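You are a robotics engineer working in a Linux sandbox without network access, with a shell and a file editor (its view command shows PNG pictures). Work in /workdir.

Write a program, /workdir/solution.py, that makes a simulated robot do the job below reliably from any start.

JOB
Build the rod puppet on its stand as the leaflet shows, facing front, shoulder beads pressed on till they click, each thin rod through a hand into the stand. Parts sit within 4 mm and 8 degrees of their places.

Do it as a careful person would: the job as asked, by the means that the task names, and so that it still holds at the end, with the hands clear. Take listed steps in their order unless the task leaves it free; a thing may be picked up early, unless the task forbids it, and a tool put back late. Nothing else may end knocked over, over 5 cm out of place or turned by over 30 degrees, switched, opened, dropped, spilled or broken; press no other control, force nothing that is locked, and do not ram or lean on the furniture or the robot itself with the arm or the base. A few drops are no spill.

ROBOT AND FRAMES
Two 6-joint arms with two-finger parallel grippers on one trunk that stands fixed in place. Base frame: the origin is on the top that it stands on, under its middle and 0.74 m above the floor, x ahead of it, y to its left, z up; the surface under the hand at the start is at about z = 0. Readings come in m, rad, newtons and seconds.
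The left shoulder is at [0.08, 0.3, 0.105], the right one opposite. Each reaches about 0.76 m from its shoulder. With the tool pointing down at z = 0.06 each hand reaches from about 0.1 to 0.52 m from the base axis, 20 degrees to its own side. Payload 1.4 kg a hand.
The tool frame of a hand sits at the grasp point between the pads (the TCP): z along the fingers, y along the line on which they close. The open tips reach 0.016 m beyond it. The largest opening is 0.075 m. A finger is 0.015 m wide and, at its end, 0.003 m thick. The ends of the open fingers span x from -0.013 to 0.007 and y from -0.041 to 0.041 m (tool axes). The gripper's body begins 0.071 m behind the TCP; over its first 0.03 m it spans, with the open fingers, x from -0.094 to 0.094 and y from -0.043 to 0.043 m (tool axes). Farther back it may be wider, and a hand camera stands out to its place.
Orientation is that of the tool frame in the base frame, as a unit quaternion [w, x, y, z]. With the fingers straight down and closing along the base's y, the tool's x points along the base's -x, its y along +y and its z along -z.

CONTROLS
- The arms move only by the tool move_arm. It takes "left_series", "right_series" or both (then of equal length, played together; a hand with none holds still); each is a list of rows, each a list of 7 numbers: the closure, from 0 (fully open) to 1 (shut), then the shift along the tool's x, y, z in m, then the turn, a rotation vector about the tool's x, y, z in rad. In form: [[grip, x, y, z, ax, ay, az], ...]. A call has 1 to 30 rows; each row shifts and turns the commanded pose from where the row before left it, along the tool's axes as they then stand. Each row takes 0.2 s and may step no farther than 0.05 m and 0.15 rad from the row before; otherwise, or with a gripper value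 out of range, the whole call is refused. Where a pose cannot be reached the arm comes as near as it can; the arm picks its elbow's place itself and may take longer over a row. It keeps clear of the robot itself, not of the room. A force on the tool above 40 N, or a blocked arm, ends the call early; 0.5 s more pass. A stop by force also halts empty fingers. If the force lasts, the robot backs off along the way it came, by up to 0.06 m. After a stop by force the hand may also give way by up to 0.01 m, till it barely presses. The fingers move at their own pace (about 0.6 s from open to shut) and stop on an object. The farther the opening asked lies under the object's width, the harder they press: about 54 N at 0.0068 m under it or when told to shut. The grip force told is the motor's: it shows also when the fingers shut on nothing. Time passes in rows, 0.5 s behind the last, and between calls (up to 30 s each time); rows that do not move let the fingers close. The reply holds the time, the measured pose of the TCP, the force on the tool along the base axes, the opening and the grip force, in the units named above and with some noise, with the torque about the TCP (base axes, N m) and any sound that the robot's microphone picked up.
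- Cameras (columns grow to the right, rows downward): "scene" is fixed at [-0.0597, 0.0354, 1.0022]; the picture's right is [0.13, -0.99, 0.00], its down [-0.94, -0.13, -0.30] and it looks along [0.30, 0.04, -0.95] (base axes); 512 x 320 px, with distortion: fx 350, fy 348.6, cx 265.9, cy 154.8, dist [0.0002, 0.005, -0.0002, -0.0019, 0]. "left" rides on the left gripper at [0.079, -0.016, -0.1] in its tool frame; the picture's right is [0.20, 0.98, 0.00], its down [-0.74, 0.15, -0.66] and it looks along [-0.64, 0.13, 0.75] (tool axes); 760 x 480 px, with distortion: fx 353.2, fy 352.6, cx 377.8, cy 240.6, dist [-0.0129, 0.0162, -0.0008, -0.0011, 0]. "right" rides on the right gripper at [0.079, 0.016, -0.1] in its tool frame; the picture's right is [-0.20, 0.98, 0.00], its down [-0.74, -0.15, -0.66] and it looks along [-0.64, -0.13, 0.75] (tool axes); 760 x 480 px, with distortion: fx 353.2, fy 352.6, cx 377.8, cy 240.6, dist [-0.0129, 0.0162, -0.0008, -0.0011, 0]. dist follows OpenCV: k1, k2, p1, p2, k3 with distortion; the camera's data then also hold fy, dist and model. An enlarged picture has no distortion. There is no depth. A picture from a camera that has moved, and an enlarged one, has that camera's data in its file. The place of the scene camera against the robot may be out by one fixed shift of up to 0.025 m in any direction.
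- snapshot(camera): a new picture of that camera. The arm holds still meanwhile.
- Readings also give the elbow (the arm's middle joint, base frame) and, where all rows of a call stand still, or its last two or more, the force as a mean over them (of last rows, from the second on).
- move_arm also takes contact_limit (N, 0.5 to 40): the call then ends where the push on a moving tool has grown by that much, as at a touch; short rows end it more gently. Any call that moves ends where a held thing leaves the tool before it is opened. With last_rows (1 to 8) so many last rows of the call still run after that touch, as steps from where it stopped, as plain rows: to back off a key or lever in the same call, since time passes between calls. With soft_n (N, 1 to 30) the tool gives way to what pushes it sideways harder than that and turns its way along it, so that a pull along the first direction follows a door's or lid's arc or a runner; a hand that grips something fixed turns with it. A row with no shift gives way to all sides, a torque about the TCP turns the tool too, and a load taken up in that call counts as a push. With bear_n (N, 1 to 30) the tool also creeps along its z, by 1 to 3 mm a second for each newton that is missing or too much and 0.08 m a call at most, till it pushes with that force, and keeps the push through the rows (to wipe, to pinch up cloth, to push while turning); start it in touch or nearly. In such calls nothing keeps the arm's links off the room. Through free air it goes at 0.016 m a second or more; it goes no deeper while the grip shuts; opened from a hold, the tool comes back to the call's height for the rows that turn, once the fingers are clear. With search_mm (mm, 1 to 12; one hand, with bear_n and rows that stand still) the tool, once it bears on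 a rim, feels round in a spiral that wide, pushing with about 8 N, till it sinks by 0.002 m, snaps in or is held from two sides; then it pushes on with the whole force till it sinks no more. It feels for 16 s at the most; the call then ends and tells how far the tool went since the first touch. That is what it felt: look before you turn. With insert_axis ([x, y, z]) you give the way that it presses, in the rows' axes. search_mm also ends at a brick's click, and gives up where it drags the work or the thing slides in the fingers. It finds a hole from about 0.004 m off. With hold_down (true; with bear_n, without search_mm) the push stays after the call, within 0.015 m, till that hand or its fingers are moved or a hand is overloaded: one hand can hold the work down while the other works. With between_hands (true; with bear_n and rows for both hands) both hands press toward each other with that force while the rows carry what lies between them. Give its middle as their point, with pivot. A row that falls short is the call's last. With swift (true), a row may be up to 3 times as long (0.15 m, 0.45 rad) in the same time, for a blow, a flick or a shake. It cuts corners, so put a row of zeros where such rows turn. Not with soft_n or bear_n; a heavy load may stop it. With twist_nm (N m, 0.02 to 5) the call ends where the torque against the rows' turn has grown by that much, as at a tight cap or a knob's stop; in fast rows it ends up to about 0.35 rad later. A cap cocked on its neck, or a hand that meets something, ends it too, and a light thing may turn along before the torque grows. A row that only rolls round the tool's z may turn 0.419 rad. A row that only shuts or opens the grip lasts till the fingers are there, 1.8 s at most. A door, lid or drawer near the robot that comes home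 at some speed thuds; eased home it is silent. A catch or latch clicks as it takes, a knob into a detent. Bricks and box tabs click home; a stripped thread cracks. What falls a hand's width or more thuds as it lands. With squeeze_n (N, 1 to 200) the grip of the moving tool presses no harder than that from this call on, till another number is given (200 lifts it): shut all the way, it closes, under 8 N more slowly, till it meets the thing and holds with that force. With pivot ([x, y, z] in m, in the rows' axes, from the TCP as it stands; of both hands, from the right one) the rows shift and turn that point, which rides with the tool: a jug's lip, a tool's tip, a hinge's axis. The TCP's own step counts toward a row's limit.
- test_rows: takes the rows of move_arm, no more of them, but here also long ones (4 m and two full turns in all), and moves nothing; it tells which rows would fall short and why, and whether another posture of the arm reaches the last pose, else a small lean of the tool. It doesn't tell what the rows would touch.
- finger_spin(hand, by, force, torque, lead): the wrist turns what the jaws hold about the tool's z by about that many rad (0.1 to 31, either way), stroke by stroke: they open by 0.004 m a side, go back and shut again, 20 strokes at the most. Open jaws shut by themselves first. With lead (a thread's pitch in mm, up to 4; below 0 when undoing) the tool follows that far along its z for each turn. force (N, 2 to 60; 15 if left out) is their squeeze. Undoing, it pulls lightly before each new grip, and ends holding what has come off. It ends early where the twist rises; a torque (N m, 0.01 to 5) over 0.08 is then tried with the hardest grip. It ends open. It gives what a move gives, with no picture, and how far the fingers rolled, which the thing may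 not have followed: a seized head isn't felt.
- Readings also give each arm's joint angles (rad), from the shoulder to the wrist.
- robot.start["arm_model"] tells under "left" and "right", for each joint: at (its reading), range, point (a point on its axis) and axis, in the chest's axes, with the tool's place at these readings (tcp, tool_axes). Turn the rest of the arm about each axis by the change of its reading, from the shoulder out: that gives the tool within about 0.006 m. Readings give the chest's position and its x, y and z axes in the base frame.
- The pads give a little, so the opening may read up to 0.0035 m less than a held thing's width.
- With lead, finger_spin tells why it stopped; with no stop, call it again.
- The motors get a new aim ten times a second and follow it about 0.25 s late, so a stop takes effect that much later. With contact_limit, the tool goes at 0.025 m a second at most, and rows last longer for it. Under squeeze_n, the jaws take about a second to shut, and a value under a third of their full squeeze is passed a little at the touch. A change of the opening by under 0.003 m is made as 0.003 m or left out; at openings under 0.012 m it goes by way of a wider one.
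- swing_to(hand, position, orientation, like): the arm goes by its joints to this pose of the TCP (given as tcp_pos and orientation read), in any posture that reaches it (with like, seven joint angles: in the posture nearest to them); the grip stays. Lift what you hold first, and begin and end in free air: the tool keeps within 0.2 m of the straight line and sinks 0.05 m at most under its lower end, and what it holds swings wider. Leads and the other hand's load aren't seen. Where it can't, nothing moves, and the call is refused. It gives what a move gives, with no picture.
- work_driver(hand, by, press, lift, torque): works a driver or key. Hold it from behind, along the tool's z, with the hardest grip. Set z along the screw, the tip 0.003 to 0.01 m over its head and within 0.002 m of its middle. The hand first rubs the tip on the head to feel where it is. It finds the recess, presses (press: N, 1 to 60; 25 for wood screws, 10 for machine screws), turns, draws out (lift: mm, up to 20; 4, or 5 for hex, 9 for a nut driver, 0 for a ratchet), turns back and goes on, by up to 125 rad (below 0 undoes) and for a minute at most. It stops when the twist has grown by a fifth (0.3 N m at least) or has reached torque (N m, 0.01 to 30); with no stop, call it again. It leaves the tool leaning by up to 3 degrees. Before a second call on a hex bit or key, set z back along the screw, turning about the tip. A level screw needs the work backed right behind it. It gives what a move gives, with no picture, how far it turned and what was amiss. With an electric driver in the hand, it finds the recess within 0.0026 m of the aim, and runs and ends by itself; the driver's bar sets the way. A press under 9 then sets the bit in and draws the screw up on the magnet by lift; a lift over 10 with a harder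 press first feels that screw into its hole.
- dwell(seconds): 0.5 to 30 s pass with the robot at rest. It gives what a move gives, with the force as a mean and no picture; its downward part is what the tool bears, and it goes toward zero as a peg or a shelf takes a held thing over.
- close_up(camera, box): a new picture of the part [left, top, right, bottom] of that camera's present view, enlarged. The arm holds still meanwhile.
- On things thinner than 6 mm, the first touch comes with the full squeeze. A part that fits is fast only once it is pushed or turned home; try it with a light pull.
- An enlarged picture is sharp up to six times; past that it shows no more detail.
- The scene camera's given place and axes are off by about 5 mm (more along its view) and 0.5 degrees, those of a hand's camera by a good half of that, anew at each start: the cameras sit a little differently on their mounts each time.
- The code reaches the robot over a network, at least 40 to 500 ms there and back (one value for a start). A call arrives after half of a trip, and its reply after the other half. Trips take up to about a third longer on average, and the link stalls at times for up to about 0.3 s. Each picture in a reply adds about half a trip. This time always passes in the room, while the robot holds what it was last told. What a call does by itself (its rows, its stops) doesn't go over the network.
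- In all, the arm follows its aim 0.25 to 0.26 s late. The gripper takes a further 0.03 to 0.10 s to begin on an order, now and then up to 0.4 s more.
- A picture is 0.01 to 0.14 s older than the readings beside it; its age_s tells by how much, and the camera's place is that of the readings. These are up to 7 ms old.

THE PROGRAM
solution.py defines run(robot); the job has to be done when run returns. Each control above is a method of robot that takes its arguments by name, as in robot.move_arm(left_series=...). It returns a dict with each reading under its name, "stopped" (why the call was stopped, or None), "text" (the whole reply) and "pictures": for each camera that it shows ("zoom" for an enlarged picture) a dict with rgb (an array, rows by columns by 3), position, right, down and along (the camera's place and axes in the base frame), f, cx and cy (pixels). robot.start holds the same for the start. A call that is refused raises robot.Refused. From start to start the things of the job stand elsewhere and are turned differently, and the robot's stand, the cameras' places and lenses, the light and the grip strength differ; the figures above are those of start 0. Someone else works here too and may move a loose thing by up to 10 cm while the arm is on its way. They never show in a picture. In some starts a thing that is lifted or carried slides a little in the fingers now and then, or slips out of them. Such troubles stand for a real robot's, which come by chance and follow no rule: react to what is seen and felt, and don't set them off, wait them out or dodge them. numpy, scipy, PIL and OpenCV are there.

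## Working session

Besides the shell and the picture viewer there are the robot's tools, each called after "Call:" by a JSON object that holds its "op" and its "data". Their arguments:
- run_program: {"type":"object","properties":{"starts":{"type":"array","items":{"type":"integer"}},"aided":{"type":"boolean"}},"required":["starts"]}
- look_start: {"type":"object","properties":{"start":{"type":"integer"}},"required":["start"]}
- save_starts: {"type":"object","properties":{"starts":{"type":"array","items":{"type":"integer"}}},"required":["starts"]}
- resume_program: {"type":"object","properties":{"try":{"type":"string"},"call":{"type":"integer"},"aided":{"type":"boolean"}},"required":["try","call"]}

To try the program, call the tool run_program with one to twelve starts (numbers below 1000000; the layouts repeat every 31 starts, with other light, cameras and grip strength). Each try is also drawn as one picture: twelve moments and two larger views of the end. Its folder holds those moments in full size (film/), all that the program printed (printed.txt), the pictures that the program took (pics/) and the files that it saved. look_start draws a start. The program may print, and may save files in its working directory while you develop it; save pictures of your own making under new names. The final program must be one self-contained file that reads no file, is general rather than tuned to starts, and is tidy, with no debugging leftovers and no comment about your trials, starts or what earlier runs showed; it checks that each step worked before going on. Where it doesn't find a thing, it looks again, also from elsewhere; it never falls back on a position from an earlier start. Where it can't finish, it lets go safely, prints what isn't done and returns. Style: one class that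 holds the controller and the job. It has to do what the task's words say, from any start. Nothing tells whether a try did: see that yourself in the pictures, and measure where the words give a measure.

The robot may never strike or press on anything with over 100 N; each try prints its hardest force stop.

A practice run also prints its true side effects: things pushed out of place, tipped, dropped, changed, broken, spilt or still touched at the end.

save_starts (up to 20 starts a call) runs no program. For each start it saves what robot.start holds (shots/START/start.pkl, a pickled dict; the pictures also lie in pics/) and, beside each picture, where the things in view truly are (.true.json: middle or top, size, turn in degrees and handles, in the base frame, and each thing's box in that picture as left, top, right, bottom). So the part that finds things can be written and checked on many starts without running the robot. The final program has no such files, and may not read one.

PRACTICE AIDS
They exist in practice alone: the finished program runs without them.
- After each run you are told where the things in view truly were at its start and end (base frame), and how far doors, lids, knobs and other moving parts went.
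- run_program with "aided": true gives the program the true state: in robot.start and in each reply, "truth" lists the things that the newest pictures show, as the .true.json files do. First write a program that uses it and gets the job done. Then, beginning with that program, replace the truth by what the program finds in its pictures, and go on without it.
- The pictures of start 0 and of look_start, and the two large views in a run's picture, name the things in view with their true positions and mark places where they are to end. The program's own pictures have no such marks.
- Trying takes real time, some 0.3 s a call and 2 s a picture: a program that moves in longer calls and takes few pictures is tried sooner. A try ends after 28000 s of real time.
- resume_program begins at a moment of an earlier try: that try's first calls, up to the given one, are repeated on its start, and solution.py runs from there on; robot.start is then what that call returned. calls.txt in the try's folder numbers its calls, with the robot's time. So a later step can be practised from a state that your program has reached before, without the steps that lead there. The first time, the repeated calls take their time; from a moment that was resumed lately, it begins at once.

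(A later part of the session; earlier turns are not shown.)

```bash
cd /workdir; cat src/k_job.py | sed -n 1,600p
```

```text
# ---------------------------------------------------------------- the job

# High postures of the left arm, close to its base, from which its camera overlooks the table.
LOOKOUTS = np.array([(-0.38, -0.5, 1.7, 1.45, 0, 0), (-0.65, -0.3, 1.7, 1.4, 0.5, 1.8), (-0.7, -0.3, 1.6, 1.45, 0.1, 0.7),
                     (-0.2, -0.5, 1.7, 1.4, 0.3, -1.8), (-0.1, -0.5, 1.7, 1.4, -0.3, -1.9), (-0.4, -0.3, 1.5, 1.4, -0.4, -1.7),
                     (-0.7, -0.3, 1.6, 1.4, -0.3, -1.6)])
FOLDED = np.array([0, -0.6, 1.75, 1.45, 0, 0])
LOOSE_PARTS = ["skirt", "torso", "head", "crown", "sash", "collar", "first bead", "second bead"]
COLUMN = ("main rod", "skirt", "sash", "collar")
DETOUR = 3
MOST_DARING = 12


class Setback(Exception):
    """A step did not work as it should."""


class NoWay(Setback):
    """An arm cannot get where it should; it has not moved."""


class Missing(Setback):
    """A thing is not where it was taken to be."""

    def __init__(self, thing, trouble):
        super().__init__(f"the {thing.kind} {trouble}")
        self.thing = thing


def turned_to(frame, yaw):
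    """A nearly upright frame, spun about its own axis to face this way."""
    return frame @ upright(0, 0, yaw - yaw_of(frame))


def spiral(count):
    """The count-th of some level offsets that spread out evenly from zero."""
    return np.sqrt(max(count, 0)) * np.array([np.cos(2.4 * count), np.sin(2.4 * count), 0])


def entry_height(name):
    """How far above its seat a part first meets the puppet."""
    return 108 if STEPS[name].kind == "thin rod" else STEPS[name].depth


def plan_of(cost, arm, name, grip, start, spot=None, turn=None):
    """A way to take the named thing: to fit it, to stand it on a spot, or to turn a part with it."""
    return Record(cost=cost, arm=arm, name=name, grip=grip, start=start, spot=spot, turn=turn)


class PuppetBuilder:
    def __init__(self, robot):
        self.robot = robot
        self.body = [Record(shape=form, pose=np.eye(4)) for form in (MAST, PLATES)]
        self.things, self.last_seen, self.room, self.balance = {}, {}, list(self.body), {}
        self.chart, self.chance = np.zeros(MAP_SIZE, np.float32), np.random.default_rng(0)
        self.stored, self.lifted, self.built = set(HOLDER_OF), set(), []
        self.arms = [Record(side=side, footing=np.eye(4), offsets=np.zeros(6), calibration=np.zeros(18), mount_spread=4,
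                            sightings=[], closure=0.0, held=None, hover=0, width=WIDEST, bias=np.zeros(6),
                            shunned=[], daring=0, attempts=0)
                     for side in SIDES]
        self.clicked = False
        self.take_readings(robot.start)
        for arm in self.arms:
            arm.lens = pinhole(robot.start["pictures"][arm.side])
            arm.mount = arm.given_mount = invert(arm.tool) @ arm.lens.pose
            arm.command, arm.lookouts = arm.joints, LOOKOUTS * np.where([1, 0, 0, 0, 1, 1], SIDES[arm.side], 1)
            arm.rest = arm.lookouts[0]
            arm.turret = Record(shape=TURRET, pose=shift(arm_base(arm.side) * [1, 1, 0]))
        self.scene = self.view_of("scene", robot.start["pictures"]["scene"])
        self.scene.error = 0.5

    # ------------------------------------------------------------ moving

    def take_readings(self, reply):
        for arm in self.arms:
            w, x, y, z = reply[arm.side + "_orientation"]
            tool = pose(Rotation.from_quat([x, y, z, w]).as_matrix(), 1000 * np.array(reply[arm.side + "_tcp_pos"]))
            arm.joints, arm.opening = solve_joints(arm.side, tool), 1000 * reply[arm.side + "_opening"]
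            self.correct(arm, np.zeros(3))
        self.clicked |= any(sound in reply["text"].partition("heard:")[2] for sound in ("snap", "click"))
        return reply

    def other(self, arm):
        return self.arms[arm is self.arms[0]]

    def play(self, arm, postures, slack=0.12):
        """Commands the postures in turn, each in as few rows as will do."""
        path = np.array([arm.command, *postures])
        tools = link_frames(arm.side, path)[3]
        steps = np.array([to_step(invert(a) @ b) for a, b in zip(tools, tools[1:])])
        splits = 1 + np.maximum(length(steps[:, :3]) / 48, length(steps[:, 3:]) / 0.145).astype(int)
        path = [joints for a, b, count in zip(path, path[1:], splits) for joints in np.linspace(a, b, count + 1)[1:]]
        for first in range(0, len(path), 30):
            part = np.array([arm.command, *path[first:first + 30]])
            tools = link_frames(arm.side, part)[3]
            rows = [[arm.closure, *(to_step(invert(a) @ b) / [1000, 1000, 1000, 1, 1, 1]).tolist()]
                    for a, b in zip(tools, tools[1:])]
            reply = self.take_readings(self.robot.move_arm(**{arm.side + "_series": rows}))
            arm.command = part[-1]
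            if reply["stopped"] or "out of reach" in reply["text"] or np.abs(arm.command - arm.joints).max() > slack:
                arm.command = arm.joints
                arm.shunned.append(arm.joints)
                raise Setback(f"the {arm.side} arm was stopped")

    def regain(self, arm, q):
        """Commands a posture close by outright. The rows build on the last command, which may have strayed."""
        tool, sign = link_frames(arm.side, q)[3], SIDES[arm.side]
        x, y, z, w = Rotation.from_matrix(tool[:3, :3]).as_quat()
        like = np.array([-sign * q[0], q[1], 0, q[2], q[3], sign * q[4] + np.pi / 2, -sign * q[5]])
        with contextlib.suppress(self.robot.Refused):
            self.take_readings(self.robot.swing_to(hand=arm.side, position=(tool[:3, 3] / 1000).tolist(),
                                                   orientation=[w, x, y, z], like=like.tolist()))
            arm.command, arm.bias = q, np.zeros(6)

    def sweep(self, arm, corners, stride=45):
        """Moves by the joints through the postures, easing in and out."""
        corners = np.array([arm.command, *corners])
        far = np.r_[0, np.cumsum(length(np.diff(corners, axis=0) * np.maximum(JOINT_LEVER, 330)))]
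        count = int(np.ceil(far[-1] / stride)) + 4
        paces = np.minimum(np.minimum(np.arange(count) + 1, count - np.arange(count)) / 4, 1)
        self.play(arm, [[np.interp(there, far, angles) for angles in corners.T]
                        for there in np.cumsum([*paces, 0]) / paces.sum() * far[-1]])

    def glide(self, arm, tool, pace=5.0, learning=0.3):
        """Moves the tool on a straight line, leading each joint by the lag that its friction causes."""
        start, step = arm.joints, to_step(invert(arm.tool) @ tool)
        shares = np.linspace(0, 1, 2 + int(max(length(step[:3]), 150 * length(step[3:])) / pace))
        path = joints_for(arm, np.array([arm.tool @ from_step(step * share) for share in shares]))
        if joint_room(path).min() < min(-0.02, joint_room(start) - 0.005):
            raise NoWay(f"the {arm.side} arm does not reach that far")
        change = path[-1] - start
        path += np.outer(shares, sparing_change(arm, change, arm.grip[:3, 3] if arm.held else PAD) - change)
        lag, friction = joint_lags(arm, path[-1])
        speeds = np.diff(path, axis=0) * (np.ptp(path, axis=0) > 0.001)
        leads = lag + np.sign(speeds) * friction
        commands = path[1:] + leads + 0.19 * np.clip(speeds, -0.02, 0.02)
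        self.play(arm, [start + (lag + 3 * leads[0]) / 4, *commands, commands[-1]])
        arm.bias = arm.bias + learning * np.clip(path[-1] - arm.joints, -0.008, 0.008) * (speeds[-1] != 0)

    def around(self, *left_out):
        return self.room + [thing for thing in self.things.values() if all(thing is not other for other in left_out)]

    def obstacles(self, arm, *left_out):
        other = self.other(arm)
        return self.around(arm.held, *left_out) + [other.turret] + arm_things(other, other.joints, other.opening)

    def travel(self, arm, goal, also=()):
        """Takes an arm to a posture by a way that keeps clear of everything."""
        things = self.obstacles(arm) + list(also)
        load = apply(arm.grip, thing_balls(arm.held)) if arm.held else ()

        def gap_of(joints, enough):
            return arm_clearance(arm, joints, arm.opening, things, enough, load)

        way = find_way(arm.joints, goal, gap_of, 28) or find_way(arm.joints, goal, gap_of, 13)
        if not way:
            arm.shunned.append(goal)
            raise NoWay(f"the {arm.side} arm finds no clear way")
        self.regain(arm, arm.joints + joint_lags(arm, arm.joints)[0] - arm.bias)
        (lag, friction), arm.hover = joint_lags(arm, goal), 0
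        self.sweep(arm, [*way[:-1], goal + lag + friction * np.tanh((goal - [arm.joints, *way][-2]) / 0.02)])
        arm.hover = arm.tool[2, 3]

    def visit(self, choices, also=()):
        """Takes an arm to the best of some postures (merit, arm, joints) that it can get to. Gives that arm, or None."""
        for _, arm, joints in sorted(choices, key=lambda choice: -choice[0])[:5]:
            with contextlib.suppress(Setback):
                self.travel(arm, joints, also)
                return arm
        return None

    def withdraw(self, arm):
        """Draws a hand straight up to the height from which it went down."""
        low = arm.tool
        for rise in np.arange(arm.hover - low[2, 3], 5, -25)[::-1]:
            self.glide(arm, shift(rise * UP) @ low, learning=0)

    def park_both(self):
        """Takes both arms to their places of rest, whichever can go first."""
        for arm in self.arms + self.arms[:1]:
            with contextlib.suppress(NoWay):
                if np.abs(arm.joints - arm.rest).max() > 0.05:
                    self.travel(arm, arm.rest)

    def open_to(self, arm, opening):
        arm.closure = float(np.clip(1 - opening / WIDEST, 0, 1))
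        self.play(arm, [arm.joints + joint_lags(arm, arm.joints)[0]] * 3)

    # ------------------------------------------------------------ seeing

    def view_of(self, camera, picture):
        view = pinhole(picture)
        view.camera, view.postures = camera, [(arm.joints, arm.opening) for arm in self.arms]
        view.balance = self.balance[camera] if camera in self.balance else table_colour([view])
        return view

    def add_robot(self, view):
        """Notes in a view what the robot itself hides."""
        view.robot = list(self.body)
        for arm, posture in zip(self.arms, view.postures):
            view.robot += arm_things(arm, *posture)
            if arm.side == view.camera:
                view.robot[-1].pose = view.pose @ invert(arm.mount)
        grid = pixel_grid(view, 8)
        hidden = hit_things(view.robot, view.pose[:3, 3], sight_lines(view, grid).reshape(-1, 3))[2] >= 0
        view.unhidden = 1 - hidden.reshape(grid.shape[:2]).astype(np.float32)
        return view

    def locate(self, arm, view):
        """Places a hand camera's view by the table's grain where that shows, else by the arm's joints."""
        view.pose = tool_at(arm, view.joints) @ arm.mount
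        view.located = locate_view(view, self.chart, (8, 3) if len(arm.sightings) > 6 else (70, 10, 3))
        view.error = 0.3 if view.located else 1.2
        if view.located:
            view.sighting = Record(**{**vars(view), "rgb": None})
            arm.sightings.append(view.sighting)
            calibrate(arm)
            self.trim(arm, view)

    def trim(self, arm, view):
        """Takes out what is left of the tool's error near a located view, as far as that view can be trusted."""
        tool = invert(arm.mount)[:3, 3]
        slopes = view.pose[:3, :3] @ np.c_[np.eye(3), np.cross(np.eye(3), tool).T]
        trust = np.linalg.inv(np.eye(3) + slopes @ view.doubt @ slopes.T / 0.4 ** 2)
        self.correct(arm, trust @ (apply(view.pose, tool) - tool_at(arm, view.joints)[:3, 3]))

    def correct(self, arm, error):
        """Notes that an arm, with its load, lies this far from where it was taken to be."""
        arm.footing = shift(error) @ arm.footing
        arm.tool = tool_at(arm, arm.joints)
        if arm.held:
            arm.held.pose = arm.tool @ arm.grip

    def snapshot(self, arm):
        view = self.view_of(arm.side, self.robot.snapshot(camera=arm.side)["pictures"][arm.side])
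        view.joints = arm.joints
        self.locate(arm, view)
        return self.add_robot(view)

    def enlarge(self, view, pixel, zoom):
        half = np.array(view.size) / zoom / 2
        pixel = np.clip(pixel, half, view.size - half)
        reply = self.robot.close_up(camera=view.camera, box=[int(round(v)) for v in (*(pixel - half), *(pixel + half))])
        part = self.view_of(view.camera, reply["pictures"]["zoom"])
        part.pose, part.error = view.pose, view.error
        return self.add_robot(part)

    def scan_table(self):
        """Enlarged views of the scene camera that together cover the table before the robot."""
        self.scene.rgb = self.robot.snapshot(camera="scene")["pictures"]["scene"]["rgb"]
        zoom = np.clip(1.2 * length(self.scene.pose[:3, 3] - (300, 0, 0)) / self.scene.f, 2, 6)
        grid = pixel_grid(self.scene, 2)
        near = (np.abs(on_level(self.scene, grid)[..., :2] - TABLE_MIDDLE) < TABLE_REACH).all(-1)
        pixels = grid[ndimage.binary_opening(near & (likeness(self.scene, grid, TABLE) > 0.3))]
        tile = 0.96 * np.array(self.scene.size) / zoom
        tiles, counts = np.unique((pixels - pixels.min(0)) // tile, axis=0, return_counts=True)
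        return [self.enlarge(self.scene, pixels.min(0) + (index + 0.5) * tile, zoom)
                for index in tiles[counts * 4 > 0.06 * tile.prod()]]

    def level_scene(self):
        """Corrects the scene camera's tilt and height, so that the hands' views agree best with its map."""
        given = self.scene.pose
        sightings = [(s, s.pose, on_level(s, s.pixels), project(self.scene, s.places))
                     for arm in self.arms for s in arm.sightings]

        def errors(change):
            tilt = rotation([change[0] / 1000, change[1] / 1000, 0])
            self.scene.pose, gaps = pose(tilt @ given[:3, :3], given[:3, 3] + change[2] * UP), [change / 10]
            for sighting, first, places, pixels in sightings:
                sighting.places = on_level(self.scene, pixels)
                sighting.pose = shift((sighting.places - places).mean(0)) @ first
                gaps.append(np.arcsinh(solve_view(sighting, sighting.pose, 30).ravel() / 0.4))
            return np.concatenate(gaps + [calibrate(arm) for arm in self.arms if arm.sightings])

        change = np.zeros(3)
        for _ in range(2):
            gaps = errors(change)
            change -= np.linalg.lstsq(np.array([errors(change + step) - gaps for step in 2 * np.eye(3)]).T / 2, gaps)[0]
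        errors(change)

    def survey(self):
        """Raises both arms, maps the table and calibrates the arms against that map. Gives the views."""
        for arm in self.arms:
            self.sweep(arm, [arm.joints - [0, 0.6, 0, 0, 0, 0]])
            self.regain(arm, arm.joints)
< truncated lines 286-355 >
...wpoints(arm, point, self.obstacles(arm) + list(also), 0.7, self.chance)[:120:2 * len(scouts)]]
            if scout := self.visit(choices):
                take(option(scout.side))
        return views

    # ------------------------------------------------------------ finding

    def free_room(self, places):
        """How far places on the table lie from everything known, and from the border of the working area."""
        points = np.c_[np.reshape(places, (-1, 2)), np.full(len(places), 10)]
        things = self.around() + [arm.turret for arm in self.arms]
        gaps = np.min([gap_to_shape(thing.shape, apply(invert(thing.pose), points)) for thing in things], 0)
        if "stand" not in self.things:
            return np.minimum(gaps, 400 - length(points[:, :2] - TABLE_MIDDLE))
        local = apply(invert(self.things["stand"].pose), points)[:, :2]
        return np.minimum(gaps, np.minimum(local - WORK_LOW, WORK_HIGH - local).min(1))

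    def find(self, name, views):
        """Looks for a thing in the views and notes it. Gives the likeliest fit, good enough or not.

        A part that has been lifted may have fallen over, or back into its holder. Such a part, and one that seems
        to be far from where it was last seen, had better be seen from close by."""
        kind, others, best = STEPS[name].kind if name in STEPS else name, self.around(), None
        enough, places = 0.22 if name in STEPS else 0.4, []

        def strayed(frame):
            middle = apply(frame, SHAPES[kind].middle)
            return length((middle - self.last_seen.get(name, middle))[:2]) > 130

        if HOLDER_OF.get(name) in self.things:
            places.append(self.slot_of(name))
        for rest in ways_of_resting(name, name in self.lifted):
            frames = likely_poses(kind, rest, views)
            rooms = self.free_room([apply(frame, SHAPES[kind].middle)[:2] for frame in frames])
            for far in (False, True):
                free = [frame for frame, room in zip(frames, rooms) if room > 5 and strayed(frame) == far]
                places += free[:4 if name in STEPS else 10]
        for frame in places:
            trial = try_pose(kind, frame, views, others, self.stored)
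            close = max(scale_at(view, middle_of(trial)) for view in views) > 1.6
            trial.trust = trial.merit * (1 if close else (1 - 0.4 * strayed(frame)) * (0.3 if name in self.lifted else 1))
            best = trial if not best or trial.trust > best.trust else best
            if best.trust > enough + (0.3 if name in self.lifted else 0.12):
                break
        if best and best.trust > enough:
            self.things[name], parts = best, contents(best, self.stored)
            self.things.update(parts)
            fit(list(parts.values()), best_views(views, middle_of(best), 6), self.around())
            if name in HOLDER_OF and is_upright(best.pose):
                self.stored.add(name)
        return best

    def lay_out_room(self, views):
        """Finds the stand, notes what is fixed around it, and picks a place of rest for each arm."""
        for arm in self.arms:
            arm.turret.pose = arm.footing @ arm.turret.pose
        left, right = (arm.turret.pose[:3, 3] for arm in self.arms)
        for part in self.body:
            part.pose = pose(swing((0, 1, 0), left - right), (left + right) / 2) @ shift((-60, 0, 0))
        self.seek(["stand"], views)
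        stand = self.things["stand"].pose
        self.room += [Record(shape=shape([], [solid]), pose=stand) for solid in SURROUNDINGS]
        self.room.append(thing_at("leaflet", stand @ shift(LEAFLET_FOOT)))
        for arm in self.arms:
            postures = FOLDED + np.outer(np.linspace(-1.3, 1.3, 27), np.eye(6)[0])
            far = np.minimum(length(tool_at(arm, postures)[:, :2, 3] - stand[:2, 3]), 280)
            gaps = arm_clearance(arm, postures, WIDEST, self.room, 50)
            arm.rest = postures[np.argmax(far + 10 * gaps - 60 * np.abs(postures[:, 0] - 0.7 * SIDES[arm.side]))]

    def explore(self, views, hunches):
        """New views, from high up, of the places of the hunches, or else of what the views so far show least."""
        points = np.array(list(itertools.product(range(-210, 700, 30), range(-690, 700, 30), [10])), float)
        near = np.min([length(points - arm_base(side)) for side in SIDES], 0) < 560
        points = np.array(hunches) if hunches else points[near & (self.free_room(points[:, :2]) > 10)]
        others = self.around()

        def shown(view):
            lines = points - view.pose[:3, 3]
            free = hit_things(others + view.robot, view.pose[:3, 3], unit(lines))[0] > length(lines)
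            return free * inside(view, project(view, points), 15) * np.minimum(view.f / length(lines), 1.2) ** 2

        need = np.exp(-sum(map(shown, views), np.zeros(len(points))))
        tallest = 70 if "main rod" in self.things else 180
        unknown = [Record(shape=shape([], [box((rear, 900), (-900, 900), (0, top), GREY)]), pose=np.eye(4))
                   for rear, top in ((130, tallest), (-400, 70))]
        choices = []
        for point in self.chance.choice(points, 6, p=need / need.sum()):
            arm = self.arms[int(point[1] < self.chance.normal(0, 150))]
            for joints in viewpoints(arm, point, self.obstacles(arm) + unknown, 3, self.chance)[:60:3]:
                view = self.outlook(arm.side, [joints if a is arm else a.joints for a in self.arms], point, 100).order[0]
                choices.append((need @ shown(view), arm, joints))
        if not (arm := self.visit(choices, unknown)):
            return []
        view = self.snapshot(arm)
        if view.located:
            extend_map(self.chart, view, 0.6)
        return [view] + [self.enlarge(view, project(view, hunch), 2) for hunch in hunches]

    def seek(self, names, views):
        """Finds the things, looking closer and from elsewhere for as long as some are missing."""
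        checked = []
        for turn in range(14):
            fits = {name: self.find(name, views) for name in names}
            names = [name for name in names if name not in self.things]
            if not names:
                return
            hunches = [middle_of(fits[name]) for name in names if fits[name] and fits[name].merit > 0.08]
            hunches += [self.last_seen[name] * [1, 1, 0] + 15 * UP for name in names if name in self.last_seen]
            hunches = [hunch for hunch in hunches if turn % 3 < 2 and sum(length(hunch - c) < 20 for c in checked) < 2]
            checked += hunches[:1]
            views += self.explore(views, hunches[:1])
        raise Setback("not found: " + ", ".join(names))

    def face_torso(self, views):
        """Settles which side of the torso is its front."""
        torso = self.things["torso"]
        mark, middle = chest_mark(torso, views, self.around()), middle_of(torso)

        def merit(arm, joints):
            line = (tool_at(arm, joints) @ arm.mount)[:3, 3] - middle
            free = hit_things(self.obstacles(arm, torso), middle, unit([line]))[0][0] > length(line)
            return free * min(abs(unit(line) @ torso.pose[:3, 0]), 0.8) - length(line) / 2000

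        for _ in range(6):
            if abs(mark) > 1.2:
                break
            if scout := self.visit([(merit(arm, joints), arm, joints) for arm in self.arms
                                    for joints in viewpoints(arm, middle, self.obstacles(arm), 1, self.chance)[:60]]):
                view = self.snapshot(scout)
                view = self.enlarge(view, project(view, middle), 2.5)
                align(view, [torso], self.around())
                mark += chest_mark(torso, [view], self.around())
        if mark < 0:
            torso.pose = torso.pose @ upright(0, 0, np.pi)

    def forget(self, thing):
        """Strikes a thing from what is known. A holder and the parts in it go together."""
        names = {name for name, known in self.things.items() if known is thing}
        for holder, parts in HOLDERS.items():
            group = {holder} | self.stored & set(parts)
            names |= group if names & group else set()
        self.last_seen.update({name: middle_of(self.things.pop(name)) for name in names})
        self.built = [name for name in self.built if name not in names]

    def look_in_seat(self, name):
        """Sees whether a part that has left the fingers has ended up on the puppet. A bead must have clicked, too."""
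        self.things[name] = thing_at(STEPS[name].kind, self.seat_of(name))
        self.built.append(name)
        try:
            self.check_seat(name)
        except Missing as missing:
            return self.forget(missing.thing)
        if STEPS[name].kind == "bead" and not self.clicked:
            self.built.remove(name)

    def take_stock(self):
        """Looks whether the loose things are still where they were, and finds those that are not."""
        scene = self.add_robot(self.view_of("scene", self.robot.snapshot(camera="scene")["pictures"]["scene"]))
        scene.pose, scene.error = self.scene.pose, self.scene.error
        names = [name for name in [*HOLDERS, *LOOSE_PARTS, *ROD_HOLES, *POSTS] if name not in [*self.stored, *self.built]]
        for thing in [self.things[name] for name in names if name in self.things]:
            if bare_share(thing, scene, self.around()) > 0.5:
                view, others = self.enlarge(scene, project(scene, middle_of(thing)), 3.5), self.around(thing)
                if bare_share(thing, view, others) > 0.5 and try_pose(thing.kind, thing.pose, [view], others).merit < 0.15:
                    self.forget(thing)
        for name in self.lifted - set(self.things):
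            if length((self.last_seen[name] - self.seat_of(name)[:3, 3])[:2]) < 50:
                self.look_in_seat(name)
        if missing := [name for name in names if name not in self.things]:
            views = self.scan_table() + [self.snapshot(arm) for arm in self.arms]
            self.seek(missing, views)
            if "torso" in missing:
                self.face_torso(views)
        self.park_both()

    # ------------------------------------------------------------ planning

    def slot_of(self, name):
        """The pose in which its holder bears a part."""
        return self.things[HOLDER_OF[name]].pose @ shift(HOLDERS[HOLDER_OF[name]][name])

    def seat_of(self, name):
        """The pose in which a part sits when it is home. Until the collar is on, the arms go by the torso's heading."""
        step, stand = STEPS[name], self.things["stand"].pose
        frame, yaw = self.things[step.parent].pose @ shift(step.seat), yaw_of(stand)
        if name in HAND_HOLES:
            facing = stand if "collar" in self.built else turned_to(stand, yaw_of(frame))
            x, y, _ = apply(facing, HAND_HOLES[name]) - frame[:3, 3]
            yaw = np.arctan2(y, x) - np.arctan2(HAND_RING[1] * np.sign(step.seat[1]), HAND_RING[0])
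        return turned_to(frame, yaw)

    def fitting_strokes(self, arm, name, grips, stride=15):
        """For each grip: the cost of fitting a part with it, the part's yaw, and how far above its seat to let go."""
        step, seat, others = STEPS[name], self.seat_of(name), self.obstacles(arm, self.things[name])
        turns = [0] if step.kind in ROUND else np.arange(-45 + stride, 106 - stride, stride) if name in POSTS else np.arange(-180, 180, stride)
        turns = np.radians(turns) * (np.sign(step.seat[1]) or 1)
        drops = np.array([0, 3, 6, 10, 16, 24] if step.depth > 80 else [0])
        options = [best_strokes(arm, step.kind, [seat @ upright(0, 0, turn, drop) for turn in turns], grips,
                                entry_height(name) + HOVER - drop, others) for drop in drops]
        extra = np.add.outer(0.4 * drops, 2.5 * (turns != 0) + 0.5 * np.abs(turns))
        costs = np.concatenate([option.costs for option in options]) + extra.reshape(-1, 1) + grips.cost
        poses = np.concatenate([option.poses for option in options])[costs.argmin(0), np.arange(len(grips))]
        return Record(costs=costs.min(0), drops=drops[costs.argmin(0) // len(turns)], yaws=list(map(yaw_of, poses)))

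    def table_strokes(self, arm, thing, frames, grips):
        return best_strokes(arm, thing.kind, frames, grips, approach_height(thing.kind), self.obstacles(arm, thing))

    def free_spots(self, name):
        """Poses in which a part could rest freely on the table, mostly within both arms' reach. An upright part stays so."""
        thing, places = self.things[name], self.chance.uniform((120, -450), (520, 450), (600, 2))
        spans = np.array([length(places - arm_base(side)[:2]) for side in SIDES])
        merit = np.minimum(self.free_room(places), 90) - 0.2 * np.maximum(spans.max(0) - 400, 0)
        merit[(self.free_room(places) < max(thing.shape.radius, 50)) | (spans.min(0) < 170)] = -np.inf
        spots = [thing.pose[:2, 3]] if thing.pose[2, 3] < 3 and is_upright(thing.pose) else []
        while len(spots) < 12 and np.isfinite(merit.max()):
            spots.append(places[merit.argmax()])
            merit[length(places - spots[-1]) < 60] = -np.inf
        rests = ways_of_resting(name, not is_upright(thing.pose))
        return np.array([upright(*spot, yaw) @ rest for spot in spots for rest in rests
                         for yaw in np.radians(np.arange(0, 360, 360 if thing.kind in ROUND and is_upright(rest) else 30))])

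    def plan(self, name):
        """How to take a part for fitting or, where that would be awkward, how to make it easier first."""
        thing, plans = self.things[name], []
        grips = grips_of(thing.kind, is_upright(thing.pose), leaning=any(arm.daring for arm in self.arms))
        takes = [self.table_strokes(arm, thing, [thing.pose], grips) for arm in self.arms]
        fits = [2 * self.fitting_strokes(arm, name, grips).costs for arm in self.arms]
        for arm, take, costs in zip(self.arms, takes, fits):
            k = np.argmin(take.costs[0] + costs)
            plans.append(plan_of(take.costs[0, k] + costs[k], arm, name, grips[k], take.poses[0, k]))

        def costs_from(frames):
            options = [(arm, np.argsort(costs)[:40 if name in POSTS else 12], costs) for arm, costs in zip(self.arms, fits)]
            return DETOUR + np.min([(self.table_strokes(arm, thing, frames, grips[good]).costs + costs[good]).min(1)
                                    for arm, good, costs in options], 0)

        def costs_with_torso_at(frames):
            heading, costs = yaw_of(self.things["torso"].pose), []
            for frame in frames:
                self.note_heading("torso", yaw_of(frame))
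                costs.append(np.min([take.costs[0] + 2 * self.fitting_strokes(arm, name, grips).costs
                                     for arm, take in zip(self.arms, takes)]))
            self.note_heading("torso", heading)
            return DETOUR + np.array(costs)

        least = min(plan.cost for plan in plans)
```

```bash
cd /workdir; sed -n 284,357p src/k_job.py
```

```text
            self.sweep(arm, [arm.joints - [0, 0.6, 0, 0, 0, 0]])
            self.regain(arm, arm.joints)
            self.sweep(arm, arm.lookouts[:1])
        tiles, views = self.scan_table(), []
        self.balance["scene"] = table_colour(tiles)
        for tile in tiles:
            tile.balance = self.balance["scene"]
            extend_map(self.chart, tile, 0.3)
        for arm in self.arms:
            seen = []
            for lookout in np.roll(arm.lookouts, -1, 0):
                self.sweep(arm, [lookout])
                seen.append(self.snapshot(arm))
            self.balance[arm.side] = table_colour(seen)
            mount = find_fingertips(seen, arm.given_mount, arm.opening)
            if mount is not None:
                arm.given_mount, arm.mount_spread = mount, 0.1
            views += [(arm, view) for view in seen]
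        self.level_scene()
        self.chart[:] = 0
        for tile in tiles:
            tile.pose = self.scene.pose
            extend_map(self.chart, tile, 0.3)
        views.sort(key=lambda entry: -len(entry[1].pixels) * entry[1].located)
        for arm, view in 2 * views:
            view.balance = self.balance[arm.side]
            if view.located:
                arm.sightings = [s for s in arm.sightings if s is not view.sighting]
            self.locate(arm, view)
            if view.located:
                extend_map(self.chart, view, 0.6)
        if min(len(arm.sightings) for arm in self.arms) < 3:
            raise Setback("a hand's camera does not find its place on the table")
        return [self.add_robot(view) for view in tiles + [view for _, view in views]]

    def outlook(self, camera, postures, point, reach):
        """What an enlarged picture of a point's surroundings would be like, with the arms in these postures."""
        robot = [part for arm, joints in zip(self.arms, postures) for part in arm_things(arm, joints, arm.opening)]
        view = Record(**{**vars(self.scene), "robot": robot})
        for arm, joints in zip(self.arms, postures):
            if arm.side == camera:
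                vars(view).update(vars(arm.lens), camera=camera, error=1.2, pose=tool_at(arm, joints) @ arm.mount)
        zoom = np.clip(view.size[1] / (2 * reach) * length(point - view.pose[:3, 3]) / view.f, 1.5, 6)
        half = np.array(view.size) / zoom / 2
        pixel = np.clip(project(view, point), half, view.size - half)
        return Record(**{**vars(view), "f": view.f * zoom, "centre": (view.centre - pixel + half) * zoom,
                         "order": (view, pixel, zoom)})

    def observe(self, spots, reach, wanted, scouts, also=()):
        """Enlarged views that show some spots (thing, point, radius) well enough. The scouts may move to get them."""
        others, views, known = self.around(), [], np.zeros((len(spots), 3, 3))
        point = np.mean([at for _, at, _ in spots], 0)

        def option(camera, joints=None):
            postures = [joints if arm.side == camera and joints is not None else arm.joints for arm in self.arms]
            view = self.outlook(camera, postures, point, reach)
            gain = np.array([edge_knowledge(thing, view, others, at, radius) for thing, at, radius in spots])
            return Record(order=view.order, gain=gain)

        def take(choice):
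            views.append(self.enlarge(*choice.order))
            known[:] += choice.gain

        for choice in sorted(map(option, [*SIDES, "scene"]), key=lambda choice: vagueness(choice.gain)):
            if vagueness(known) > 0.6 * wanted and vagueness(known + choice.gain) < 0.88 * vagueness(known):
                take(choice)
        for _ in range(2):
            if vagueness(known) < wanted:
                break
            choices = [(-vagueness(known + option(arm.side, joints).gain) - 0.01 * length(joints - arm.joints), arm, joints)
                       for arm in scouts
                       for joints in viewpoints(arm, point, self.obstacles(arm) + list(also), 0.7, self.chance)[:120:2 * len(scouts)]]
            if scout := self.visit(choices):
                take(option(scout.side))
```

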